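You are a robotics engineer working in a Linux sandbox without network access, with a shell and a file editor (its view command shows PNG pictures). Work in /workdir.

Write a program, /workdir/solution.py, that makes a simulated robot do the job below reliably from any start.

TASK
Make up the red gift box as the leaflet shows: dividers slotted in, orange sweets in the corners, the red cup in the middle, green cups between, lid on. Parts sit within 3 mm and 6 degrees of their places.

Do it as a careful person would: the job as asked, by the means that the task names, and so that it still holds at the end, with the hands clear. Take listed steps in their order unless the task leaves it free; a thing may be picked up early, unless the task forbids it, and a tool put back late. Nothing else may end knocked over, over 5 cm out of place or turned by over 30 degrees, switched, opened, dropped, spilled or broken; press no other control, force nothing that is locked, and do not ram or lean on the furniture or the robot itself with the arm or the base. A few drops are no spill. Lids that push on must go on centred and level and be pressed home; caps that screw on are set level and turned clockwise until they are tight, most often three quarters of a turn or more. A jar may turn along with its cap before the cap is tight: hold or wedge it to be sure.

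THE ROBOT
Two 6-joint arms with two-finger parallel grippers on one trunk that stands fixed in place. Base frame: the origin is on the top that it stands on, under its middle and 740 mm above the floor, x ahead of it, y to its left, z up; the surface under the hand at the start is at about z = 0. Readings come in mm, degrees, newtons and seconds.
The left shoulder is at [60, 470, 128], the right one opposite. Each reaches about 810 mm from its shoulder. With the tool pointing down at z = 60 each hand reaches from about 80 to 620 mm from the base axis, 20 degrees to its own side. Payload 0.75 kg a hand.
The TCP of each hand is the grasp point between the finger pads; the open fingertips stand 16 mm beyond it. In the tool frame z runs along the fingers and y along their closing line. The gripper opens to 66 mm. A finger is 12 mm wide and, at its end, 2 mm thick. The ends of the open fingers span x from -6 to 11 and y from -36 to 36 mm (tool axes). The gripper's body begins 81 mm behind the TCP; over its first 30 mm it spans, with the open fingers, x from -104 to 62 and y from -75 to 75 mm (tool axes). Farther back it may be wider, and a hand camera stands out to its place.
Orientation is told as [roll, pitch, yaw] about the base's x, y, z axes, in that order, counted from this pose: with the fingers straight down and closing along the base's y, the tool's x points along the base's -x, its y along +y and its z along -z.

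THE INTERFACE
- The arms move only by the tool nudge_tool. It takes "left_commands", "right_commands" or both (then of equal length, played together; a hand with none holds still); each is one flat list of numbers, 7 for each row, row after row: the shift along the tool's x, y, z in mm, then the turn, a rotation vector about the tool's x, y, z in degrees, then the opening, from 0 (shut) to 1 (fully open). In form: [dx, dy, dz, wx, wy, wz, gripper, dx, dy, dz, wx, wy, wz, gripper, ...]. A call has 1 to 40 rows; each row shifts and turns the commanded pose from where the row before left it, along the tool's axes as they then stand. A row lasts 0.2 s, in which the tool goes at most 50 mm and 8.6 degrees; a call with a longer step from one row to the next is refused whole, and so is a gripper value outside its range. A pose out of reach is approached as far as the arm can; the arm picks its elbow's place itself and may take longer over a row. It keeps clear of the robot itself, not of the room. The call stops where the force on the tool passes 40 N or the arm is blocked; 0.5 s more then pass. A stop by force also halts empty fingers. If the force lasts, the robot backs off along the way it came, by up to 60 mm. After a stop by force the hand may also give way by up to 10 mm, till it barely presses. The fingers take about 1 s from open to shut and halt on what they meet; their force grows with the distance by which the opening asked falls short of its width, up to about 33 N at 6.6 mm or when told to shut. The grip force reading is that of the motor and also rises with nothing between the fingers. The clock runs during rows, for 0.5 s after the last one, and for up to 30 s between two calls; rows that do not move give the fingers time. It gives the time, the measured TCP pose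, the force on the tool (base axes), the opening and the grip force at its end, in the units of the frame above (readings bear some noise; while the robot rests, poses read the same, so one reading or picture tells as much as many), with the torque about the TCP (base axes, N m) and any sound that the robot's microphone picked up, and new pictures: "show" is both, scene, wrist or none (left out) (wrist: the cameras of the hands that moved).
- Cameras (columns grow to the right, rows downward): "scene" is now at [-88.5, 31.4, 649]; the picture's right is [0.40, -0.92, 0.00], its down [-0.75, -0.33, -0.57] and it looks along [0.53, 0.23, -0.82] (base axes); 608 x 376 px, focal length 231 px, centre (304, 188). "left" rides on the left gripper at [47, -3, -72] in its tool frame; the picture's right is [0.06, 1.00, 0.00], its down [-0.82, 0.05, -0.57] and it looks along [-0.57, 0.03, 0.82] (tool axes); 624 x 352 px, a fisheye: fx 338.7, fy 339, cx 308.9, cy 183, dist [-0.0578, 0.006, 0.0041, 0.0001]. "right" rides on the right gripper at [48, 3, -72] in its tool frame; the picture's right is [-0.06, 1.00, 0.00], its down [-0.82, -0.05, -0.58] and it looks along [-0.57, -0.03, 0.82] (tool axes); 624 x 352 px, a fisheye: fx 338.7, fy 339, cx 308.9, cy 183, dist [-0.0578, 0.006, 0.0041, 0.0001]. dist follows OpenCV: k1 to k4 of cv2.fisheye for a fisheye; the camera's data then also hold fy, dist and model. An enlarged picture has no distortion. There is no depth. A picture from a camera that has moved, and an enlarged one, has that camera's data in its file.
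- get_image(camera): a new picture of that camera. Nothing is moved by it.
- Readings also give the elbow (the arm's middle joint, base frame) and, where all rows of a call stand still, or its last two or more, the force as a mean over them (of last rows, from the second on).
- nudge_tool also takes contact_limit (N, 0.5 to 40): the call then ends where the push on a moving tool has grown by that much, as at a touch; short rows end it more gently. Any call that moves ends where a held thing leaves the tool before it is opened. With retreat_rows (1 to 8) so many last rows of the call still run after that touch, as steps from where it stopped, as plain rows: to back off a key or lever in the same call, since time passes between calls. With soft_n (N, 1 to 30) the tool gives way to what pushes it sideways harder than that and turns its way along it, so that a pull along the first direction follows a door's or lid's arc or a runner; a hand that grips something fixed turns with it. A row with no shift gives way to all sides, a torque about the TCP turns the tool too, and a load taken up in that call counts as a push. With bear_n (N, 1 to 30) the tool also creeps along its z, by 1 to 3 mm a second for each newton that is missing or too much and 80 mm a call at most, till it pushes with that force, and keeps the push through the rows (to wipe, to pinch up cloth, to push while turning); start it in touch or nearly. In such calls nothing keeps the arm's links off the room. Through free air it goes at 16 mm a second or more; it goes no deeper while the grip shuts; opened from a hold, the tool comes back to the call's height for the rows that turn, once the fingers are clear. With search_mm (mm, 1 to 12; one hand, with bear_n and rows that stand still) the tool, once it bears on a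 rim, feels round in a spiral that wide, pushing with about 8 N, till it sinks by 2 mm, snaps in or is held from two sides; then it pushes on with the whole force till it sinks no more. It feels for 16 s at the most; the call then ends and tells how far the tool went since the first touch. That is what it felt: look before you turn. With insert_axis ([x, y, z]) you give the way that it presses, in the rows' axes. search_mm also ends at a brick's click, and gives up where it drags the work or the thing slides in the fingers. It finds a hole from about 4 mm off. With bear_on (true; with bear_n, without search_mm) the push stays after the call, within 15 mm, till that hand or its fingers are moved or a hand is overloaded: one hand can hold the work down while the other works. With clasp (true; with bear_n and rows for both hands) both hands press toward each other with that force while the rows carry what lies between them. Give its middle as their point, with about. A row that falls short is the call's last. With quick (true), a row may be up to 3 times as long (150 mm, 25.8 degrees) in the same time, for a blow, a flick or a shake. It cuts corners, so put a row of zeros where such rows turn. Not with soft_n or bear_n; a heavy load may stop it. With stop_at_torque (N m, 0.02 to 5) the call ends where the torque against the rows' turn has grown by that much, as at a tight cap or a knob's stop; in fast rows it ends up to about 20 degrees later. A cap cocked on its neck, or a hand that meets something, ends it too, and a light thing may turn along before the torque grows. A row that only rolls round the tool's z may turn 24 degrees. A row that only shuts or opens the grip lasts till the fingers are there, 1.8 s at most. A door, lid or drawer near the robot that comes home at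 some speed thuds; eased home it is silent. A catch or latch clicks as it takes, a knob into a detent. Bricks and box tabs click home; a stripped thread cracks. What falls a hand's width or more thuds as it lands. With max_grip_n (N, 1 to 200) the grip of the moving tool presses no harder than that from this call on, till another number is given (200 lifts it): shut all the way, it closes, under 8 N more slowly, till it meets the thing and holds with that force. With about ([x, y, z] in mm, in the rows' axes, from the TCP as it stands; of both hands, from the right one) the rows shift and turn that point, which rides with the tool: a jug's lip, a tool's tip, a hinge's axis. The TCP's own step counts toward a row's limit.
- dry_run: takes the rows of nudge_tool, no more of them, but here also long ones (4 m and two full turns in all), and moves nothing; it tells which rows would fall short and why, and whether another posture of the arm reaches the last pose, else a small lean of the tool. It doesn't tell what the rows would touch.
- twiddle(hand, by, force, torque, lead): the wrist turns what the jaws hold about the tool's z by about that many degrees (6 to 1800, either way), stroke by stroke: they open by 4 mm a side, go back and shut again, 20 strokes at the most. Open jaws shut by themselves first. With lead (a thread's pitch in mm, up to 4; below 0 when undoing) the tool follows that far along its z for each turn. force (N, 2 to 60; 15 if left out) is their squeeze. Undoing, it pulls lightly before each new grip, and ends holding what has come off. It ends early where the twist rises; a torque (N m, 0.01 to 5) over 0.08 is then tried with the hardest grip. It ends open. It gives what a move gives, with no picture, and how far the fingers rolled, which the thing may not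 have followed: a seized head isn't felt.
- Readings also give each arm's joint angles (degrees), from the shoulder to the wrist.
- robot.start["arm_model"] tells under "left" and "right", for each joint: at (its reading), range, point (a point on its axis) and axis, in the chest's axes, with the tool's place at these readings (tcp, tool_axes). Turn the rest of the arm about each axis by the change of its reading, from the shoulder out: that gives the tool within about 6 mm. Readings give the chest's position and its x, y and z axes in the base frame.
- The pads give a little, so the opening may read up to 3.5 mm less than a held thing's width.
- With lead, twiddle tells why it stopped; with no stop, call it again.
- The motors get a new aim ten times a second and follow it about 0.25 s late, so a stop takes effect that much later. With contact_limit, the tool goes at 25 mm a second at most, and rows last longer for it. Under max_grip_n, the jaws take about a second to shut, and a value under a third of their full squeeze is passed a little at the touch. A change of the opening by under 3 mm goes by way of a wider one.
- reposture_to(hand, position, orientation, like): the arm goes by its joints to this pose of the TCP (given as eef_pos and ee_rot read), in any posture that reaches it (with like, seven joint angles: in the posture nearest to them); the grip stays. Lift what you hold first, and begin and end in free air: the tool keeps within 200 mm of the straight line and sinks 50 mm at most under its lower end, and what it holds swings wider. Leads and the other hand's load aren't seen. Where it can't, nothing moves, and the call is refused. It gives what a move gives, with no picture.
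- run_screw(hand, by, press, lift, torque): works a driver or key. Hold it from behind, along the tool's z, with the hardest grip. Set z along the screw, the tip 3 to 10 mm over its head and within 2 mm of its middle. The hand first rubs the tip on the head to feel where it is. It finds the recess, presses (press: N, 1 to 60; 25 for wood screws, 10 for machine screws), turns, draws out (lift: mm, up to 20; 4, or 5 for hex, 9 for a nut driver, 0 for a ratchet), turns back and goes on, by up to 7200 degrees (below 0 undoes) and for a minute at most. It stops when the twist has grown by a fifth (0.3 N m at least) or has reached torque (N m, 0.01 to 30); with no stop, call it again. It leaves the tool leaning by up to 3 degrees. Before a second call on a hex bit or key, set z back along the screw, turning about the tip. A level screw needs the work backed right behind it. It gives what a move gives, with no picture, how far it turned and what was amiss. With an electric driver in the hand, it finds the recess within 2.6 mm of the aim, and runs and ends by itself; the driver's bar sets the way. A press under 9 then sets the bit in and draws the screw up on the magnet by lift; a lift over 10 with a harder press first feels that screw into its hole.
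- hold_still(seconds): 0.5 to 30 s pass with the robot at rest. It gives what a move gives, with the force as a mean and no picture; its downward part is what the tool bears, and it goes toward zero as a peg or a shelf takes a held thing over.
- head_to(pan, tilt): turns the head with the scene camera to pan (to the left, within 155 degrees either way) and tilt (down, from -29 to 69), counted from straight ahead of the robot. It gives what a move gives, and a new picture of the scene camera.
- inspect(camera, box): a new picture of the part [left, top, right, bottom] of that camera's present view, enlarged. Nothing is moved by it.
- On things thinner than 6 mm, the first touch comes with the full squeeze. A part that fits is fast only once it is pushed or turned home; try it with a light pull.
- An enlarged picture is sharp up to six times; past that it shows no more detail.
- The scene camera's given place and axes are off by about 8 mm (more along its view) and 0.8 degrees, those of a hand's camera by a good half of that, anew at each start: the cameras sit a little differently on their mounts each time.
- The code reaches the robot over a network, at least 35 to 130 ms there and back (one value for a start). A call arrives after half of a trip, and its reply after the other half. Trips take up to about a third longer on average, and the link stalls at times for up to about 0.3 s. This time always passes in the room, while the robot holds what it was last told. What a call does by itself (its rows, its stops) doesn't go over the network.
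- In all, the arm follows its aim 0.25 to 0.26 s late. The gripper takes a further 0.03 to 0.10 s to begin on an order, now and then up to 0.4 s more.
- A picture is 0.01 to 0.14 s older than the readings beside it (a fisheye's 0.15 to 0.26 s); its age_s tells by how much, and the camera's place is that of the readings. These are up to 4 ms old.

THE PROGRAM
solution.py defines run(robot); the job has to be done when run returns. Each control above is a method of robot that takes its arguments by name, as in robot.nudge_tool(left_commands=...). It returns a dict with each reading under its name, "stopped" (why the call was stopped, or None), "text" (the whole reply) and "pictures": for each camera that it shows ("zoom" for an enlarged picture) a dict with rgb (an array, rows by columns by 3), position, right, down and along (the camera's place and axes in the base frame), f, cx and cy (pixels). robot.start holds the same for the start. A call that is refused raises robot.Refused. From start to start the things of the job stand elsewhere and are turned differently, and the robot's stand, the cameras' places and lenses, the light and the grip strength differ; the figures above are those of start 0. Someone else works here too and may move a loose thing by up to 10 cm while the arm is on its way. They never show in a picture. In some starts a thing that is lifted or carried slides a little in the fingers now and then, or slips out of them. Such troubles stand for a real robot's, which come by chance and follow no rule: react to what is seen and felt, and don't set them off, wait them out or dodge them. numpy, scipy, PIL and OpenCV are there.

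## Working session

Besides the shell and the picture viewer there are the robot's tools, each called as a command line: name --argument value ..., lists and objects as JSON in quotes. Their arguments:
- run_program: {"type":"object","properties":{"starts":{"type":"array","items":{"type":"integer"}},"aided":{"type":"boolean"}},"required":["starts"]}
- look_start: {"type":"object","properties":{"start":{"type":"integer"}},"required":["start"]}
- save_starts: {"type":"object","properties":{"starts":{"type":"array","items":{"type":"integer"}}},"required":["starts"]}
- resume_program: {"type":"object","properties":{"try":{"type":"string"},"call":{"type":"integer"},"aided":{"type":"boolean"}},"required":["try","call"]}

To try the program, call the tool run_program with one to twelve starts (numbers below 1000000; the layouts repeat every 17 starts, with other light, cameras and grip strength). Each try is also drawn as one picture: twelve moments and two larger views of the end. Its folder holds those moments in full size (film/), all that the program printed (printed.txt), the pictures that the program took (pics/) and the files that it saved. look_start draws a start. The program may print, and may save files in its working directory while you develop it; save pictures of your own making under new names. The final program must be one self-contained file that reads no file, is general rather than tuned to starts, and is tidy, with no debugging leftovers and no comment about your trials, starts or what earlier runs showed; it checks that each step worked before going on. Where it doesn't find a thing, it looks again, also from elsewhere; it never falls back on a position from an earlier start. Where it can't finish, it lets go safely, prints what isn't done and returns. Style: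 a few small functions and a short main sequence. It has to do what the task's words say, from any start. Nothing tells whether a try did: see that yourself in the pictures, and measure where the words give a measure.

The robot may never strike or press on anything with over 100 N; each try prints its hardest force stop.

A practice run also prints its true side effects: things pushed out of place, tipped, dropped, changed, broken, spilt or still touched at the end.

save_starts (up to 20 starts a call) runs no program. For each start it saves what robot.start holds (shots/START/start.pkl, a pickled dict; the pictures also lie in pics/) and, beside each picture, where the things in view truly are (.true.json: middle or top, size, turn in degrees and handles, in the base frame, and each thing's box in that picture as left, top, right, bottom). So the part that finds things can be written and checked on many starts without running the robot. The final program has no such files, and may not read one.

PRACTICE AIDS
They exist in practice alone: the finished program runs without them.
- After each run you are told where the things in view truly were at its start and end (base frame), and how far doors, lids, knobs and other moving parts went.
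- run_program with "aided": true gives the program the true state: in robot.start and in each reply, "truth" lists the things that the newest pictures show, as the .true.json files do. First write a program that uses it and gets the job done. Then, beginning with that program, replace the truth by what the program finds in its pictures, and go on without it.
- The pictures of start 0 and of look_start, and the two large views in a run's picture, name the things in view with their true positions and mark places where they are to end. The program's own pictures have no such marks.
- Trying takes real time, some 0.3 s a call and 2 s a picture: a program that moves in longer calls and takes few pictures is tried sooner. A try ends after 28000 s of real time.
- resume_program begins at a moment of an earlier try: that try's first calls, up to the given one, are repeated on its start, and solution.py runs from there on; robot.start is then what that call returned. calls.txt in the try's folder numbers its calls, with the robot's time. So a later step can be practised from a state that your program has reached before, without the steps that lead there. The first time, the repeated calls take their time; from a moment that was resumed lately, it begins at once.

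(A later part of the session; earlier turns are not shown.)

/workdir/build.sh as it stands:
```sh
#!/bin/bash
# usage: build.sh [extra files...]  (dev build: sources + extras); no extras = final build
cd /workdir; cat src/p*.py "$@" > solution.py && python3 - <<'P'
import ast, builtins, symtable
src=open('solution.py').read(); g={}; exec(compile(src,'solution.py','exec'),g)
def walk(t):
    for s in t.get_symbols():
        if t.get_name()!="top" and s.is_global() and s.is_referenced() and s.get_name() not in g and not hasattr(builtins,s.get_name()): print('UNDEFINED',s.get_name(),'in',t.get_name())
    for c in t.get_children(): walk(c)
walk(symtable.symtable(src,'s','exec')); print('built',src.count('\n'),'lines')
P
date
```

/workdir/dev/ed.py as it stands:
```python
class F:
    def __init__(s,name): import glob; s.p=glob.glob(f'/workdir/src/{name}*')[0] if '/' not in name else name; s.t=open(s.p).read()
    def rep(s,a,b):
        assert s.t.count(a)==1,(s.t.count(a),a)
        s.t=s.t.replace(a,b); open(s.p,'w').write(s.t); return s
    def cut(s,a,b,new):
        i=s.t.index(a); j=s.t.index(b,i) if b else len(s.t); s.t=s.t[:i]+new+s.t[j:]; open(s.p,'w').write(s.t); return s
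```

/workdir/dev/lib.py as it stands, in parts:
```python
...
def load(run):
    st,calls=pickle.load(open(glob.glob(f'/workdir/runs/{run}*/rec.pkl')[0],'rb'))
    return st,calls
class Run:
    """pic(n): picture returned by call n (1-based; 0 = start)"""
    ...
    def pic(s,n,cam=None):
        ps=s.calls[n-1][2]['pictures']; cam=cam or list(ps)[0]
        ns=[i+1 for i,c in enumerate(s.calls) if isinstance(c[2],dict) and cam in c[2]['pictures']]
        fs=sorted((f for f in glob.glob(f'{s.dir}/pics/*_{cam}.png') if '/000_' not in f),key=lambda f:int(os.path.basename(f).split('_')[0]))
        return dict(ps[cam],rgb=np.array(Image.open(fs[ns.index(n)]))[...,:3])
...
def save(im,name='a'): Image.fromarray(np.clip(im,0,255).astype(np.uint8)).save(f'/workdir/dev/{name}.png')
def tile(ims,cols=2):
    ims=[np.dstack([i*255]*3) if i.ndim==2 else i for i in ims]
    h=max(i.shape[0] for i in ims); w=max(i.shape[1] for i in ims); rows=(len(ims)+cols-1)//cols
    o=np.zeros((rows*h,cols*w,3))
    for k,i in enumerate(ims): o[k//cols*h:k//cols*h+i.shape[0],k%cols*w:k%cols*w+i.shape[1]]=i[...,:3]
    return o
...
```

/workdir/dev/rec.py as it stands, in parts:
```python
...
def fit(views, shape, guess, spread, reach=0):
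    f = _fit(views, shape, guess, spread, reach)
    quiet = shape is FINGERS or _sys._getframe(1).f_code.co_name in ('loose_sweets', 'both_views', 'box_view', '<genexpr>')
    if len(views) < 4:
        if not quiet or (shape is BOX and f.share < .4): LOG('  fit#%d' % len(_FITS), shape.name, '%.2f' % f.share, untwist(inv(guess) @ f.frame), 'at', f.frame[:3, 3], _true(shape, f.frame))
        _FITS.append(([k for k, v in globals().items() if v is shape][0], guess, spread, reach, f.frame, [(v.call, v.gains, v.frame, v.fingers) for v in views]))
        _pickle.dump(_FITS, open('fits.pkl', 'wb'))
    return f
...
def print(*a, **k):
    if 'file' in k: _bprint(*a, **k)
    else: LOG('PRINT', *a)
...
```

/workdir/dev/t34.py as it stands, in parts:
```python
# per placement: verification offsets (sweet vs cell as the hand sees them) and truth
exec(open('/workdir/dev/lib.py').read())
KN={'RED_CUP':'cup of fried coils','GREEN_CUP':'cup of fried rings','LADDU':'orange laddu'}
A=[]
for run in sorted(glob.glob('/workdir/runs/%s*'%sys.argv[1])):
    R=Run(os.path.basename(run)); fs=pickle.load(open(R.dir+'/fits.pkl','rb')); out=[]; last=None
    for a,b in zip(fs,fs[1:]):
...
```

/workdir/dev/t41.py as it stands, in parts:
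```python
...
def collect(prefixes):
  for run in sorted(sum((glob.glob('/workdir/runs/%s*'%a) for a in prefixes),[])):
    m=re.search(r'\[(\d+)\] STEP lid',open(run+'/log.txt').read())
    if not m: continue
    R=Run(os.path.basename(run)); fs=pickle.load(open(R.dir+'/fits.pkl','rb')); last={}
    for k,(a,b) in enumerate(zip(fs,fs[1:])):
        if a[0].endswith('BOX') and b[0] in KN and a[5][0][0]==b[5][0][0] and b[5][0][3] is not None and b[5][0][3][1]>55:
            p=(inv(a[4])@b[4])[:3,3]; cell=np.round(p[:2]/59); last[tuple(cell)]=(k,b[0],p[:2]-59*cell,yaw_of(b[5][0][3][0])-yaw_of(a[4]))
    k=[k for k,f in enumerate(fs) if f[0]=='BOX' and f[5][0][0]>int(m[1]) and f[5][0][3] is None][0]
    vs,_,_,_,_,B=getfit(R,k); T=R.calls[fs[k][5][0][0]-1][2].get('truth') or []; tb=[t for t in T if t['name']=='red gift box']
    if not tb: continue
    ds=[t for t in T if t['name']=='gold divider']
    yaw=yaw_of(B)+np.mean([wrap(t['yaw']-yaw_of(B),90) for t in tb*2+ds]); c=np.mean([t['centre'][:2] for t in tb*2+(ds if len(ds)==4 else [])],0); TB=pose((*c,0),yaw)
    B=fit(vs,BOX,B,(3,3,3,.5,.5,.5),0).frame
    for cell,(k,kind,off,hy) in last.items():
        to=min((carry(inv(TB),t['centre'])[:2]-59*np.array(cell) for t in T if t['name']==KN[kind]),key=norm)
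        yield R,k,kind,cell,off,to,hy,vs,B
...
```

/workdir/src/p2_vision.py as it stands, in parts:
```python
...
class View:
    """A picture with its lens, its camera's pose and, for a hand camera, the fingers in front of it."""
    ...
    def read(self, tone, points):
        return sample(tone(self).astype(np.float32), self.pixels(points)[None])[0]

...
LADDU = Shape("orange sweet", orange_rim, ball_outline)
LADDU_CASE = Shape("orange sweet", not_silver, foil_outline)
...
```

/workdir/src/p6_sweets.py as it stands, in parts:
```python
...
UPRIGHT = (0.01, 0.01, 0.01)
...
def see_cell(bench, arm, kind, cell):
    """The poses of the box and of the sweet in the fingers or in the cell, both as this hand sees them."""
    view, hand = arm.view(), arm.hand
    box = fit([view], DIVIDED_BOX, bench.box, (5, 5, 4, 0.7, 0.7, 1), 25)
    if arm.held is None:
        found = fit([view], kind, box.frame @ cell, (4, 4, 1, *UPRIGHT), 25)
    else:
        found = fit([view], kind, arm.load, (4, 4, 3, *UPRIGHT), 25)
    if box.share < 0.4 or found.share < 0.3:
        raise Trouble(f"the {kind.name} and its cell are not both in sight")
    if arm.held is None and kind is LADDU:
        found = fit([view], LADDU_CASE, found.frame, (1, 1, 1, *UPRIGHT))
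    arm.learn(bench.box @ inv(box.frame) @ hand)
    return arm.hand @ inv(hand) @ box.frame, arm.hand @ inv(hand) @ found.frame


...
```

run_program --starts '[86,95,99,96]' --aided true

```text
start 86: the program ran to its end; ended at 534 s after 452 calls; force stops 0; side effects: none; picture: runs/025_start86/film.png
truly, at the start (base frame, mm): red gift box middle [340.0, 14.0, 26.0], turned -88.0 degrees; gold divider middle [208.0, 241.0, 22.0], turned -89.0 degrees; gold divider middle [244.0, 242.0, 22.0], turned -89.0 degrees; gold divider middle [280.0, 243.0, 22.0], turned -89.0 degrees; gold divider middle [316.0, 244.0, 22.0], turned -89.0 degrees; orange laddu middle [184.0, -24.0, 19.0], turned 21.0 degrees; orange laddu middle [243.0, -169.0, 23.0], turned -22.0 degrees; orange laddu middle [241.0, -232.0, 23.0], turned 2.0 degrees; orange laddu middle [316.0, -152.0, 23.0], turned -129.0 degrees; cup of fried rings middle [134.0, -251.0, 16.0], turned 30.0 degrees; cup of fried rings middle [317.0, -298.0, 20.0], turned -35.0 degrees; cup of fried rings middle [517.0, -381.0, 16.0], turned 142.0 degrees; cup of fried rings middle [389.0, -225.0, 20.0], turned 59.0 degrees; cup of fried coils middle [390.0, -298.0, 20.0], turned 106.0 degrees; window lid middle [465.0, 238.0, 17.0], turned -92.0 degrees; divider rack middle [262.0, 243.0, 9.0], turned -89.0 degrees
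truly, at the end (base frame, mm): red gift box middle [341.0, 14.0, 26.0], turned -88.0 degrees; gold divider middle [370.0, 15.0, 20.0], turned -88.0 degrees; gold divider middle [311.0, 13.0, 20.0], turned -88.0 degrees; gold divider middle [339.0, 44.0, 20.0], turned 2.0 degrees; gold divider middle [341.0, -16.0, 20.0], turned 2.0 degrees; orange laddu middle [354.0, -8.0, 54.0], turned 102.0 degrees; orange laddu middle [293.0, -42.0, 26.0], turned -97.0 degrees; orange laddu middle [288.0, -104.0, 25.0], turned 83.0 degrees; orange laddu middle [310.0, -54.0, 59.0], turned -38.0 degrees; cup of fried rings middle [337.0, -51.0, 25.0], turned 101.0 degrees; cup of fried rings middle [401.0, -183.0, 21.0], turned 117.0 degrees; cup of fried rings middle [338.0, 23.0, 30.0], turned -117.0 degrees; cup of fried rings middle [361.0, -102.0, 26.0], turned -180.0 degrees; cup of fried coils middle [402.0, -103.0, 25.0], turned 72.0 degrees; window lid middle [465.0, 238.0, 17.0], turned -92.0 degrees; brass barrel middle [335.0, -465.0, 57.0], turned -90.0 degrees

start 95: the program ran to its end; ended at 581 s after 486 calls; force stops 0; side effects: none; picture: runs/025_start95/film.png
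truly, at the start (base frame, mm): red gift box middle [323.0, -10.0, 26.0], turned -87.0 degrees; gold divider middle [177.0, 231.0, 22.0], turned -82.0 degrees; gold divider middle [213.0, 235.0, 22.0], turned -82.0 degrees; gold divider middle [249.0, 240.0, 22.0], turned -82.0 degrees; gold divider middle [285.0, 245.0, 22.0], turned -82.0 degrees; orange laddu middle [240.0, -164.0, 23.0], turned 90.0 degrees; orange laddu middle [133.0, -74.0, 19.0], turned 94.0 degrees; orange laddu middle [70.0, -213.0, 19.0], turned 4.0 degrees; orange laddu middle [313.0, -164.0, 23.0], turned -129.0 degrees; cup of fried rings middle [249.0, -282.0, 20.0], turned -4.0 degrees; cup of fried rings middle [145.0, -284.0, 16.0], turned -170.0 degrees; cup of fried rings middle [386.0, -164.0, 20.0], turned 12.0 degrees; cup of fried rings middle [386.0, -237.0, 20.0], turned 59.0 degrees; cup of fried coils middle [435.0, -371.0, 16.0], turned -92.0 degrees; window lid middle [465.0, 225.0, 17.0], turned -90.0 degrees; square steel tray middle [313.0, -237.0, 6.0], turned -90.0 degrees
truly, at the end (base frame, mm): red gift box middle [322.0, -9.0, 26.0], turned -87.0 degrees; gold divider middle [352.0, -7.0, 20.0], turned -87.0 degrees; gold divider middle [292.0, -11.0, 20.0], turned -87.0 degrees; gold divider middle [320.0, 21.0, 20.0], turned 3.0 degrees; gold divider middle [324.0, -38.0, 20.0], turned 3.0 degrees; orange laddu middle [272.0, -158.0, 22.0], turned -100.0 degrees; orange laddu middle [169.0, 5.0, 19.0], turned 55.0 degrees; orange laddu middle [208.0, -97.0, 19.0], turned 24.0 degrees; orange laddu middle [291.0, -40.0, 53.0], turned -175.0 degrees; cup of fried rings middle [245.0, -229.0, 23.0], turned -176.0 degrees; cup of fried rings middle [250.0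, -191.0, 20.0], turned -154.0 degrees; cup of fried rings middle [318.0, -78.0, 25.0], turned -6.0 degrees; cup of fried rings middle [353.0, -125.0, 28.0], turned 76.0 degrees; cup of fried coils middle [373.0, -57.0, 25.0], turned -82.0 degrees; window lid middle [465.0, 225.0, 17.0], turned -90.0 degrees; brass barrel middle [335.0, -465.0, 57.0], turned -90.0 degrees

start 99: the program ran to its end; ended at 595 s after 472 calls; force stops 0; side effects: none; picture: runs/025_start99/film.png
truly, at the start (base frame, mm): red gift box middle [310.0, 51.0, 26.0], turned -85.0 degrees; gold divider middle [136.0, 264.0, 22.0], turned -88.0 degrees; gold divider middle [172.0, 265.0, 22.0], turned -88.0 degrees; gold divider middle [208.0, 266.0, 22.0], turned -88.0 degrees; gold divider middle [244.0, 267.0, 22.0], turned -88.0 degrees; orange laddu middle [128.0, 56.0, 19.0], turned -177.0 degrees; orange laddu middle [85.0, -84.0, 19.0], turned -104.0 degrees; orange laddu middle [88.0, -262.0, 19.0], turned 77.0 degrees; orange laddu middle [340.0, -138.0, 23.0], turned -128.0 degrees; cup of fried rings middle [340.0, -243.0, 20.0], turned -43.0 degrees; cup of fried rings middle [268.0, -198.0, 20.0], turned -61.0 degrees; cup of fried rings middle [413.0, -136.0, 20.0], turned 13.0 degrees; cup of fried rings middle [414.0, -209.0, 20.0], turned 60.0 degrees; cup of fried coils middle [415.0, -282.0, 20.0], turned 107.0 degrees; window lid middle [473.0, 285.0, 17.0], turned -95.0 degrees; square steel tray middle [341.0, -210.0, 6.0], turned -89.0 degrees
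truly, at the end (base frame, mm): red gift box middle [311.0, 51.0, 26.0], turned -85.0 degrees; gold divider middle [340.0, 54.0, 20.0], turned -85.0 degrees; gold divider middle [282.0, 48.0, 20.0], turned -85.0 degrees; gold divider middle [308.0, 80.0, 20.0], turned 5.0 degrees; gold divider middle [313.0, 21.0, 20.0], turned 5.0 degrees; orange laddu middle [188.0, -13.0, 19.0], turned -161.0 degrees; orange laddu middle [267.0, -15.0, 25.0], turned -62.0 degrees; orange laddu middle [257.0, 39.0, 25.0], turned 91.0 degrees; orange laddu middle [378.0, -53.0, 83.0], turned -161.0 degrees; cup of fried rings middle [313.0, -17.0, 25.0], turned -163.0 degrees; cup of fried rings middle [340.0, -87.0, 22.0], turned -78.0 degrees; cup of fried rings middle [371.0, -61.0, 48.0], turned 6.0 degrees; cup of fried rings middle [277.0, -75.0, 16.0], turned 135.0 degrees; cup of fried coils middle [380.0, -60.0, 16.0], turned 85.0 degrees; window lid middle [473.0, 285.0, 17.0], turned -95.0 degrees; brass barrel middle [335.0, -415.0, 57.0], turned -90.0 degrees

start 96: the program ran to its end; ended at 575 s after 452 calls; force stops 0; side effects: none; picture: runs/025_start96/film.png
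truly, at the start (base frame, mm): red gift box middle [274.0, 58.0, 26.0], turned -91.0 degrees; gold divider middle [140.0, 275.0, 22.0], turned -92.0 degrees; gold divider middle [176.0, 274.0, 22.0], turned -92.0 degrees; gold divider middle [212.0, 273.0, 22.0], turned -92.0 degrees; gold divider middle [248.0, 272.0, 22.0], turned -92.0 degrees; orange laddu middle [352.0, -190.0, 23.0], turned -77.0 degrees; orange laddu middle [52.0, 80.0, 19.0], turned -69.0 degrees; orange laddu middle [201.0, -254.0, 23.0], turned -178.0 degrees; orange laddu middle [126.0, -180.0, 19.0], turned 108.0 degrees; cup of fried rings middle [355.0, -110.0, 20.0], turned 105.0 degrees; cup of fried rings middle [277.0, -197.0, 20.0], turned -156.0 degrees; cup of fried rings middle [-7.0, -136.0, 16.0], turned 173.0 degrees; cup of fried rings middle [388.0, -357.0, 16.0], turned -134.0 degrees; cup of fried coils middle [347.0, -259.0, 20.0], turned 104.0 degrees; window lid middle [430.0, 286.0, 17.0], turned -87.0 degrees; brass barrel middle [285.0, -415.0, 57.0], turned -90.0 degrees
truly, at the end (base frame, mm): red gift box middle [275.0, 58.0, 26.0], turned -91.0 degrees; gold divider middle [304.0, 57.0, 20.0], turned -91.0 degrees; gold divider middle [245.0, 57.0, 20.0], turned -91.0 degrees; gold divider middle [275.0, 86.0, 20.0], turned -1.0 degrees; gold divider middle [274.0, 28.0, 20.0], turned -1.0 degrees; orange laddu middle [268.0, -59.0, 24.0], turned -108.0 degrees; orange laddu middle [157.0, 78.0, 19.0], turned -82.0 degrees; orange laddu middle [360.0, -146.0, 23.0], turned -133.0 degrees; orange laddu middle [182.0, 32.0, 71.0], turned 78.0 degrees; cup of fried rings middle [312.0, 42.0, 50.0], turned 148.0 degrees; cup of fried rings middle [322.0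, -237.0, 24.0], turned -74.0 degrees; cup of fried rings middle [157.0, 38.0, 16.0], turned 132.0 degrees; cup of fried rings middle [380.0, -59.0, 19.0], turned -49.0 degrees; cup of fried coils middle [321.0, -58.0, 19.0], turned 21.0 degrees; window lid middle [430.0, 286.0, 17.0], turned -87.0 degrees; brass barrel middle [285.0, -415.0, 57.0], turned -90.0 degrees
```

```bash
cd /workdir; cat > dev/t44.py <<'E'
exec(open('/workdir/dev/lib.py').read())
ims=[]
for run in sorted(glob.glob('/workdir/runs/%s*'%sys.argv[1])):
    R=Run(os.path.basename(run)); prev=set(); out=[]; cs=[]
    for l in open(run+'/log.txt'):
        if 'INBOX' in l:
            cur=l.split('INBOX')[1].replace(' t','t').split(); P=lambda s:np.array(eval(s[1:].replace('t',',')))
            out.append(' '.join(c for c in cur if not any(norm(P(c)-P(p))<4 for p in prev))); prev=cur; cs.append(int(l[1:].split(']')[0])-1)
    print(run[-7:],' | '.join(out)); ims+=[cv2.resize(R.pic(c)['rgb'],(400,330)) for c in (cs[len(cs)//2],cs[-1])]
save(tile(ims,4))
E
python3 dev/t44.py 025; grep -h PRINT runs/025*/log.txt | cut -c1-100
```

```text
start86 c(56,-119,25t50) | r(-7,-65,26t82) | r(0,-116,26t74) |  | r(-5,8,29t147) | l(-57,-116,25t36) r(15,-116,26t73) | l(11,-22,54t68) r(-2,9,30t139) | l(-49,-52,26t103) | l(-33,-66,59t65)
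start95 c(48,-51,25t82) | r(-53,-132,25t20) |  | r(24,-117,28t9) | r(-7,-68,26t82) |  |  | l(-32,-29,53t0) | l(-118,-81,19t0)
start96 c(39,-112,20t87) |  | r(37,-14,50t0) | r(107,-114,19t171) c(34,-113,20t82) | r(-118,-21,16t0) | l(-118,18,19t0) |  | l(-92,-26,71t0) | l(-4,-117,24t20) c(48,-115,19t82)
start99 c(59,-116,15t0) |  | r(-9,-68,24t82) | r(49,-115,47t0) | r(-44,-122,15t180) | l(-137,-34,18t0) l(-49,-61,24t149) r(-3,-67,24t82) | l(57,-109,82t0) | l(-54,-7,24t111) | l(-128,-53,18t0)
[371] PRINT orange sweet: the orange sweet is not where it was seen
```

View /workdir/dev/a.png

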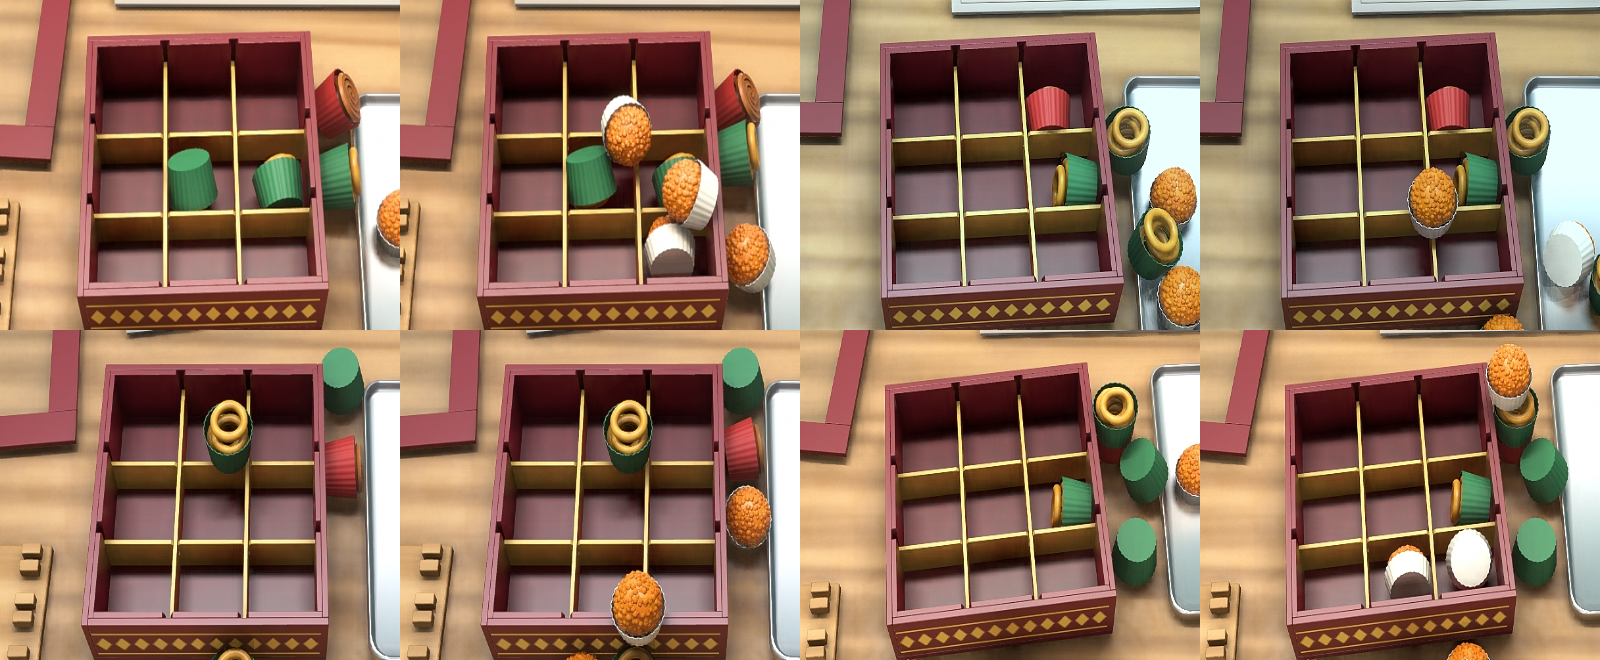

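```bash
cd /workdir && cat > /tmp/e9.py <<'E'
exec(open('/workdir/dev/ed.py').read())
f=F('p6')
f.rep('''    if arm.held is None and kind is LADDU:
        found = fit([view], LADDU_CASE, found.frame, (1, 1, 1, *UPRIGHT))
''','')
f.rep('''(4, 4, 1, *UPRIGHT), 25)
''','''(4, 4, 1, *UPRIGHT), 25)
        if kind is LADDU:
            found = fit([view], LADDU_CASE, found.frame, (1, 1, 1, *UPRIGHT))
''')
f.rep('f"the {kind.name} and its cell are not both in sight"','f"no upright {kind.name} shows at its cell"')
E
python3 /tmp/e9.py; cat > /tmp/c2.py <<'E'
exec(open('/workdir/dev/lib.py').read()); np.set_printoptions(precision=2)
A=[]
for d,C,to,hy in pickle.load(open('/tmp/lad.pkl','rb')):
    v=View.__new__(View); v.__dict__=d; g=fit([v],LADDU,C,(4,4,1,*UPRIGHT),25).frame; f=fit([v],LADDU_CASE,g,(1,1,1,*UPRIGHT)); A.append([f.share,norm((inv(C)@f.frame)[:2,3]-to)])
A=np.array(A); print(A[A[:,0].argsort()][:8].T, np.sort(A[:,1])[-4:])
E
python3 /tmp/c2.py
python3 - <<'E'
import re
for n in ('t34','t38','t41'):
    p=f'/workdir/dev/{n}.py'; t=open(p).read()
    t=t.replace("fs=pickle.load(open(R.dir+'/fits.pkl','rb'));","fs=pickle.load(open(R.dir+'/fits.pkl','rb')); fs=[(a[0],*b[1:]) if b[0]=='LADDU_CASE' else a for a,b in zip(fs,fs[1:]+fs[:1])];")
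    open(p,'w').write(t)
E
./build.sh dev/rec.py
```

```text
[[0.65 0.68 0.68 0.7  0.7  0.7  0.7  0.7 ]
 [0.51 0.55 0.52 0.41 0.83 0.18 0.92 0.53]] [1.21 1.21 1.22 1.47]
built 1312 lines
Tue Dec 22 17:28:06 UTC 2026
```

run_program --starts '[148,149,162,165,166,179,182,183,196,199,200,213]' --aided true

```text
start 148: the program ran to its end; ended at 706 s after 537 calls; force stops 0; side effects: none; picture: runs/026_start148/film.png
truly, at the start (base frame, mm): 
truly, at the end (base frame, mm): red gift box middle [316.0, 7.0, 26.0], turned 93.0 degrees; gold divider middle [345.0, 9.0, 20.0], turned -87.0 degrees; gold divider middle [287.0, 6.0, 20.0], turned -87.0 degrees; gold divider middle [314.0, 36.0, 20.0], turned 3.0 degrees; gold divider middle [317.0, -22.0, 20.0], turned 3.0 degrees; orange laddu middle [230.0, -162.0, 23.0], turned -161.0 degrees; orange laddu middle [242.0, -243.0, 23.0], turned 144.0 degrees; orange laddu middle [136.0, -300.0, 19.0], turned -44.0 degrees; orange laddu middle [306.0, -162.0, 23.0], turned -122.0 degrees; cup of fried rings middle [313.0, 66.0, 22.0], turned 141.0 degrees; cup of fried rings middle [200.0, -53.0, 20.0], turned -141.0 degrees; cup of fried rings middle [319.0, -52.0, 22.0], turned 142.0 degrees; cup of fried rings middle [375.0, 11.0, 22.0], turned 177.0 degrees; cup of fried coils middle [316.0, 6.0, 22.0], turned -114.0 degrees; window lid middle [485.0, 236.0, 17.0], turned -94.0 degrees; brass barrel middle [335.0, -465.0, 57.0], turned -90.0 degrees

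start 149: the program ran to its end; ended at 751 s after 584 calls; force stops 0; side effects: none; picture: runs/026_start149/film.png
truly, at the start (base frame, mm): 
truly, at the end (base frame, mm): red gift box middle [341.0, 3.0, 26.0], turned -83.0 degrees; gold divider middle [370.0, 6.0, 20.0], turned -83.0 degrees; gold divider middle [312.0, -1.0, 20.0], turned -83.0 degrees; gold divider middle [345.0, -27.0, 20.0], turned 7.0 degrees; gold divider middle [338.0, 31.0, 20.0], turned 7.0 degrees; orange laddu middle [407.0, -48.0, 25.0], turned -37.0 degrees; orange laddu middle [392.0, 68.0, 25.0], turned -99.0 degrees; orange laddu middle [275.0, 53.0, 25.0], turned 57.0 degrees; orange laddu middle [291.0, -63.0, 25.0], turned 164.0 degrees; cup of fried rings middle [334.0, 62.0, 22.0], turned 129.0 degrees; cup of fried rings middle [283.0, -6.0, 22.0], turned -57.0 degrees; cup of fried rings middle [400.0, 9.0, 22.0], turned 88.0 degrees; cup of fried rings middle [349.0, -56.0, 22.0], turned 83.0 degrees; cup of fried coils middle [341.0, 2.0, 22.0], turned 23.0 degrees; window lid middle [342.0, 2.0, 63.0], turned -83.0 degrees; brass barrel middle [335.0, -465.0, 57.0], turned -90.0 degrees

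start 162: the program ran to its end; ended at 715 s after 552 calls; force stops 0; side effects: none; picture: runs/026_start162/film.png
truly, at the start (base frame, mm): 
truly, at the end (base frame, mm): red gift box middle [262.0, 7.0, 26.0], turned -95.0 degrees; gold divider middle [291.0, 5.0, 20.0], turned -95.0 degrees; gold divider middle [232.0, 9.0, 20.0], turned -95.0 degrees; gold divider middle [259.0, -23.0, 20.0], turned -5.0 degrees; gold divider middle [264.0, 36.0, 20.0], turned -5.0 degrees; orange laddu middle [325.0, 61.0, 25.0], turned -155.0 degrees; orange laddu middle [198.0, -48.0, 25.0], turned 1.0 degrees; orange laddu middle [208.0, 70.0, 25.0], turned 117.0 degrees; orange laddu middle [316.0, -57.0, 25.0], turned 125.0 degrees; cup of fried rings middle [321.0, 2.0, 22.0], turned -20.0 degrees; cup of fried rings middle [267.0, 65.0, 22.0], turned -176.0 degrees; cup of fried rings middle [258.0, -52.0, 22.0], turned 51.0 degrees; cup of fried rings middle [203.0, 12.0, 22.0], turned -123.0 degrees; cup of fried coils middle [260.0, 7.0, 22.0], turned -95.0 degrees; window lid middle [263.0, 7.0, 63.0], turned -95.0 degrees; brass barrel middle [335.0, -465.0, 57.0], turned -90.0 degrees

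start 165: the program ran to its end; ended at 772 s after 596 calls; force stops 0; side effects: none; picture: runs/026_start165/film.png
truly, at the start (base frame, mm): 
truly, at the end (base frame, mm): red gift box middle [316.0, 8.0, 26.0], turned 93.0 degrees; gold divider middle [346.0, 9.0, 20.0], turned -87.0 degrees; gold divider middle [286.0, 6.0, 20.0], turned -87.0 degrees; gold divider middle [314.0, 37.0, 20.0], turned 3.0 degrees; gold divider middle [317.0, -22.0, 20.0], turned 3.0 degrees; orange laddu middle [378.0, -47.0, 25.0], turned -16.0 degrees; orange laddu middle [371.0, 70.0, 25.0], turned -56.0 degrees; orange laddu middle [261.0, -54.0, 25.0], turned -56.0 degrees; orange laddu middle [255.0, 64.0, 25.0], turned 138.0 degrees; cup of fried rings middle [257.0, 4.0, 22.0], turned -129.0 degrees; cup of fried rings middle [374.0, 11.0, 22.0], turned -106.0 degrees; cup of fried rings middle [314.0, 67.0, 22.0], turned 65.0 degrees; cup of fried rings middle [318.0, -51.0, 22.0], turned 85.0 degrees; cup of fried coils middle [316.0, 8.0, 22.0], turned -117.0 degrees; window lid middle [316.0, 9.0, 63.0], turned -87.0 degrees; brass barrel middle [335.0, -465.0, 57.0], turned -90.0 degrees

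start 166: the program ran to its end; ended at 1012 s after 723 calls; force stops 0; side effects: none; picture: runs/026_start166/film.png
truly, at the start (base frame, mm): 
truly, at the end (base frame, mm): red gift box middle [339.0, -1.0, 26.0], turned -84.0 degrees; gold divider middle [368.0, 2.0, 20.0], turned -84.0 degrees; gold divider middle [309.0, -4.0, 20.0], turned -84.0 degrees; gold divider middle [335.0, 28.0, 20.0], turned 6.0 degrees; gold divider middle [342.0, -30.0, 20.0], turned 7.0 degrees; orange laddu middle [288.0, -148.0, 23.0], turned -36.0 degrees; orange laddu middle [391.0, 65.0, 25.0], turned -106.0 degrees; orange laddu middle [274.0, 51.0, 25.0], turned 52.0 degrees; orange laddu middle [403.0, -54.0, 25.0], turned -113.0 degrees; cup of fried rings middle [347.0, -60.0, 22.0], turned 40.0 degrees; cup of fried rings middle [281.0, -8.0, 22.0], turned -58.0 degrees; cup of fried rings middle [398.0, 5.0, 22.0], turned 102.0 degrees; cup of fried rings middle [334.0, 58.0, 22.0], turned -159.0 degrees; cup of fried coils middle [339.0, -1.0, 22.0], turned 38.0 degrees; window lid middle [484.0, 235.0, 17.0], turned -91.0 degrees; white grooved roller middle [304.0, 475.0, 32.0], turned -19.0 degrees

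start 179: the program ran to its end; ended at 844 s after 642 calls; force stops 0; side effects: none; picture: runs/026_start179/film.png
truly, at the start (base frame, mm): 
truly, at the end (base frame, mm): red gift box middle [261.0, 6.0, 26.0], turned -95.0 degrees; gold divider middle [290.0, 2.0, 20.0], turned -95.0 degrees; gold divider middle [231.0, 8.0, 20.0], turned -95.0 degrees; gold divider middle [263.0, 35.0, 20.0], turned -5.0 degrees; gold divider middle [258.0, -24.0, 20.0], turned -5.0 degrees; orange laddu middle [325.0, 61.0, 25.0], turned -156.0 degrees; orange laddu middle [198.0, -49.0, 25.0], turned 7.0 degrees; orange laddu middle [208.0, 68.0, 25.0], turned 103.0 degrees; orange laddu middle [314.0, -58.0, 25.0], turned 111.0 degrees; cup of fried rings middle [320.0, 0.0, 22.0], turned -11.0 degrees; cup of fried rings middle [266.0, 65.0, 22.0], turned -179.0 degrees; cup of fried rings middle [203.0, 10.0, 22.0], turned -39.0 degrees; cup of fried rings middle [257.0, -54.0, 22.0], turned -37.0 degrees; cup of fried coils middle [260.0, 6.0, 22.0], turned -93.0 degrees; window lid middle [261.0, 5.0, 63.0], turned -94.0 degrees; brass barrel middle [335.0, -465.0, 57.0], turned -90.0 degrees

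start 182: the program ran to its end; ended at 736 s after 544 calls; force stops 0; side effects: none; picture: runs/026_start182/film.png
truly, at the start (base frame, mm): 
truly, at the end (base frame, mm): red gift box middle [317.0, 9.0, 26.0], turned 93.0 degrees; gold divider middle [287.0, 8.0, 20.0], turned -87.0 degrees; gold divider middle [346.0, 11.0, 20.0], turned -87.0 degrees; gold divider middle [315.0, 39.0, 20.0], turned 4.0 degrees; gold divider middle [319.0, -20.0, 20.0], turned 4.0 degrees; orange laddu middle [379.0, -47.0, 25.0], turned -93.0 degrees; orange laddu middle [255.0, 65.0, 25.0], turned 38.0 degrees; orange laddu middle [260.0, -54.0, 25.0], turned -56.0 degrees; orange laddu middle [372.0, 71.0, 25.0], turned 46.0 degrees; cup of fried rings middle [258.0, 6.0, 22.0], turned -130.0 degrees; cup of fried rings middle [376.0, 13.0, 22.0], turned -92.0 degrees; cup of fried rings middle [320.0, -49.0, 22.0], turned 141.0 degrees; cup of fried rings middle [314.0, 68.0, 22.0], turned 177.0 degrees; cup of fried coils middle [317.0, 9.0, 22.0], turned -115.0 degrees; window lid middle [318.0, 10.0, 63.0], turned -87.0 degrees; brass barrel middle [335.0, -465.0, 57.0], turned -90.0 degrees

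start 183: the program ran to its end; ended at 733 s after 568 calls; force stops 0; side effects: none; picture: runs/026_start183/film.png
truly, at the start (base frame, mm): 
truly, at the end (base frame, mm):

start 196: the program ran to its end; ended at 924 s after 672 calls; force stops 5, the hardest at 51 N; side effects: none; picture: runs/026_start196/film.png
truly, at the start (base frame, mm): 
truly, at the end (base frame, mm): red gift box middle [292.0, -50.0, 26.0], turned -96.0 degrees; gold divider middle [263.0, -46.0, 20.0], turned -95.0 degrees; gold divider middle [322.0, -53.0, 20.0], turned -96.0 degrees; gold divider middle [295.0, -20.0, 20.0], turned -6.0 degrees; gold divider middle [289.0, -79.0, 20.0], turned -6.0 degrees; orange laddu middle [357.0, 3.0, 25.0], turned -152.0 degrees; orange laddu middle [453.0, -426.0, 19.0], turned 67.0 degrees; orange laddu middle [99.0, -125.0, 19.0], turned -169.0 degrees; orange laddu middle [352.0, -123.0, 25.0], turned 97.0 degrees; cup of fried rings middle [352.0, -57.0, 22.0], turned -20.0 degrees; cup of fried rings middle [298.0, 10.0, 22.0], turned -177.0 degrees; cup of fried rings middle [286.0, -108.0, 22.0], turned 51.0 degrees; cup of fried rings middle [234.0, -43.0, 22.0], turned -123.0 degrees; cup of fried coils middle [292.0, -51.0, 22.0], turned 84.0 degrees; window lid middle [507.0, 224.0, 17.0], turned -93.0 degrees; brass barrel middle [335.0, -465.0, 57.0], turned -90.0 degrees

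start 199: the program ran to its end; ended at 383 s after 354 calls; force stops 0; side effects: none; picture: runs/026_start199/film.png
truly, at the start (base frame, mm): 
truly, at the end (base frame, mm): red gift box middle [318.0, 11.0, 26.0], turned 94.0 degrees; gold divider middle [288.0, 9.0, 20.0], turned -87.0 degrees; gold divider middle [347.0, 13.0, 20.0], turned -87.0 degrees; gold divider middle [318.0, -18.0, 20.0], turned 4.0 degrees; gold divider middle [222.0, 245.0, 22.0], turned -77.0 degrees; orange laddu middle [230.0, -162.0, 23.0], turned -161.0 degrees; orange laddu middle [242.0, -243.0, 23.0], turned 144.0 degrees; orange laddu middle [136.0, -300.0, 19.0], turned -44.0 degrees; orange laddu middle [306.0, -162.0, 23.0], turned -122.0 degrees; cup of fried rings middle [379.0, -161.0, 20.0], turned 92.0 degrees; cup of fried rings middle [145.0, -136.0, 16.0], turned 100.0 degrees; cup of fried rings middle [109.0, 24.0, 16.0], turned 63.0 degrees; cup of fried rings middle [387.0, -226.0, 20.0], turned 66.0 degrees; cup of fried coils middle [342.0, -300.0, 20.0], turned 17.0 degrees; window lid middle [485.0, 236.0, 17.0], turned -94.0 degrees; brass barrel middle [335.0, -465.0, 57.0], turned -90.0 degrees

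start 200: the program ran to its end; ended at 793 s after 602 calls; force stops 0; side effects: none; picture: runs/026_start200/film.png
truly, at the start (base frame, mm): 
truly, at the end (base frame, mm): red gift box middle [339.0, 0.0, 26.0], turned -83.0 degrees; gold divider middle [368.0, 4.0, 20.0], turned -83.0 degrees; gold divider middle [309.0, -3.0, 20.0], turned -83.0 degrees; gold divider middle [334.0, 29.0, 20.0], turned 7.0 degrees; gold divider middle [342.0, -29.0, 20.0], turned 7.0 degrees; orange laddu middle [389.0, 65.0, 25.0], turned 49.0 degrees; orange laddu middle [405.0, -50.0, 25.0], turned -177.0 degrees; orange laddu middle [288.0, -66.0, 25.0], turned 146.0 degrees; orange laddu middle [273.0, 52.0, 25.0], turned 76.0 degrees; cup of fried rings middle [345.0, -59.0, 22.0], turned 43.0 degrees; cup of fried rings middle [280.0, -8.0, 22.0], turned -41.0 degrees; cup of fried rings middle [396.0, 8.0, 22.0], turned 97.0 degrees; cup of fried rings middle [331.0, 59.0, 22.0], turned -157.0 degrees; cup of fried coils middle [338.0, -1.0, 22.0], turned 39.0 degrees; window lid middle [339.0, -1.0, 63.0], turned -83.0 degrees; brass barrel middle [335.0, -465.0, 57.0], turned -90.0 degrees

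start 213: the program ran to its end; ended at 814 s after 606 calls; force stops 0; side effects: none; picture: runs/026_start213/film.png
truly, at the start (base frame, mm): 
truly, at the end (base frame, mm): red gift box middle [261.0, 4.0, 26.0], turned -94.0 degrees; gold divider middle [290.0, 2.0, 20.0], turned -94.0 degrees; gold divider middle [232.0, 7.0, 20.0], turned -94.0 degrees; gold divider middle [263.0, 33.0, 20.0], turned -4.0 degrees; gold divider middle [259.0, -25.0, 20.0], turned -4.0 degrees; orange laddu middle [325.0, 59.0, 25.0], turned -159.0 degrees; orange laddu middle [199.0, -51.0, 25.0], turned 3.0 degrees; orange laddu middle [208.0, 68.0, 25.0], turned 104.0 degrees; orange laddu middle [315.0, -58.0, 25.0], turned 110.0 degrees; cup of fried rings middle [202.0, 8.0, 22.0], turned 114.0 degrees; cup of fried rings middle [257.0, -54.0, 22.0], turned -143.0 degrees; cup of fried rings middle [266.0, 63.0, 22.0], turned -40.0 degrees; cup of fried rings middle [321.0, 0.0, 22.0], turned 134.0 degrees; cup of fried coils middle [260.0, 4.0, 22.0], turned 86.0 degrees; window lid middle [262.0, 4.0, 63.0], turned -94.0 degrees; brass barrel middle [335.0, -465.0, 57.0], turned -90.0 degrees
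```

```bash
cd /workdir; python3 dev/score.py 026; python3 dev/t34.py 026 | tail -2; for r in runs/026*; do grep "fit#.* lid" $r/log.txt | tail -1 | cut -c1-70; done
```

```text
026_start148 FAIL div 0.7 coi 1.0 rin 80.6 lad 240.2 lid 288.2 537
     [317] green cup: stopped in row 5 (right hand): the held thing left the tool
     [460] green cup: the green cup is not where it was seen
     [472] green cup: the green cup is not where it was seen
     [484] green cup: the green cup is not where it was seen
     [496] green cup: the green cup is not where it was seen
     [508] green cup: the green cup is not where it was seen
     [520] green cup: the green cup is not where it was seen
     [532] green cup: the green cup is not where it was seen
     [537] Not done: green cup, orange sweet, orange sweet, orange sweet, orange sweet, lid
026_start149 OK  div 1.4 coi 1.0 rin 1.9 lad 1.4 lid 1.5 584
     [321] green cup: the green cup is not where it was seen
026_start162 OK  div 0.8 coi 2.0 rin 1.2 lad 1.4 lid 1.1 552
026_start165 OK  div 0.8 coi 0.0 rin 1.1 lad 1.0 lid 1.1 596
026_start166 FAIL div 1.0 coi 0.0 rin 1.9 lad 82.2 lid 280.7 723
     [448] orange sweet: stopped in row 11 (right hand): the held thing left the tool
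     [517] orange sweet: stopped in row 7 (right hand): the held thing left the tool
     [601] orange sweet: no orange sweet is in sight and in reach
     [620] orange sweet: no orange sweet is in sight and in reach
     [639] orange sweet: no orange sweet is in sight and in reach
     [658] orange sweet: no orange sweet is in sight and in reach
     [677] orange sweet: no orange sweet is in sight and in reach
     [699] orange sweet: the orange sweet is not where it was seen
     [722] orange sweet: no orange sweet is in sight and in reach
     [723] Not done: orange sweet, lid
026_start179 OK  div 1.5 coi 1.0 rin 1.7 lad 2.0 lid 1.1 642
026_start182 OK  div 0.8 coi 0.0 rin 0.9 lad 1.5 lid 1.5 544
026_start183 FAIL div 0.8 coi 0.0 rin 0.9 lad 1.0 lid 9.5 568
     [256] red cup: the red cup is not where it was seen
026_start196 FAIL div 1.0 coi 1.0 rin 1.6 lad 126.5 lid 351.2 672
     [521] orange sweet: stopped in row 4 (right hand): the held thing left the tool
     [550] orange sweet: no upright orange sweet shows at its cell
     [585] orange sweet: stopped in row 4 (right hand): the force on the tool passed its limit at 48 N (the readings are from after the
     [602] orange sweet: stopped in row 4 (right hand): the force on the tool passed its limit at 51 N (the readings are from after the
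     [620] orange sweet: stopped in row 4 (right hand): the force on the tool passed its limit at 44 N (the readings are from after the
     [635] orange sweet: stopped in row 4 (right hand): the force on the tool passed its limit at 42 N (the readings are from after the
     [654] orange sweet: stopped in row 4 (right hand): the force on the tool passed its limit at 44 N (the readings are from after the
     [672] Not done: orange sweet, orange sweet, orange sweet, lid
026_start199 FAIL div 41.4 coi 311.9 rin 210.0 lad 245.2 lid 283.9 354
     [244] divider: the divider is no longer where it was
     [261] divider: the divider is no longer where it was
     [278] divider: the divider is no longer where it was
     [295] divider: the divider is no longer where it was
     [312] divider: the divider is no longer where it was
     [329] divider: the divider is no longer where it was
     [346] divider: the divider is no longer where it was
     [354] Not done: divider, red cup, green cup, green cup, green cup, green cup, orange sweet, orange sweet, orange sweet, orange swe
026_start200 OK  div 1.4 coi 1.4 rin 1.8 lad 1.6 lid 1.1 602
026_start213 OK  div 1.0 coi 1.0 rin 1.1 lad 2.0 lid 1.1 606
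     [300] green cup: the green cup is not where it was seen
[0.9 1.7 2.6 0.9 1.9 2.3 0.7 1.2 1.4 5.6 6.8 7. ]
[ 1.1  2.  10.   1.   2.7  9.7  0.5  1.1  1.8  5.7  6.2  6.6]
[580]   fit#388 lid 0.99 [0.0 -0.2 0.5 0.1 -0.0 -0.2] at [346.0 13.0 4
[548]   fit#370 lid 0.97 [0.7 -0.5 1.0 0.1 -0.0 0.1] at [251.4 16.6 47
[592]   fit#394 lid 0.98 [-0.2 1.1 -0.4 -0.0 -0.1 -0.1] at [333.7 1.2 
[638]   fit#390 lid 0.98 [0.1 -0.4 1.0 -0.0 -0.1 0.3] at [264.8 12.4 4
[540]   fit#370 lid 0.98 [-0.2 0.6 0.6 0.0 -0.0 -0.1] at [321.1 5.5 46
[564]   fit#390 lid 1.00 [-0.0 0.1 0.3 0.1 0.0 -0.1] at [332.4 5.2 46.
[598]   fit#387 lid 1.00 [-0.3 -0.6 0.5 0.1 0.0 -0.0] at [334.5 -9.8 4
[602]   fit#407 lid 0.99 [0.3 -0.9 0.8 0.0 -0.1 0.1] at [269.9 -2.9 46
```

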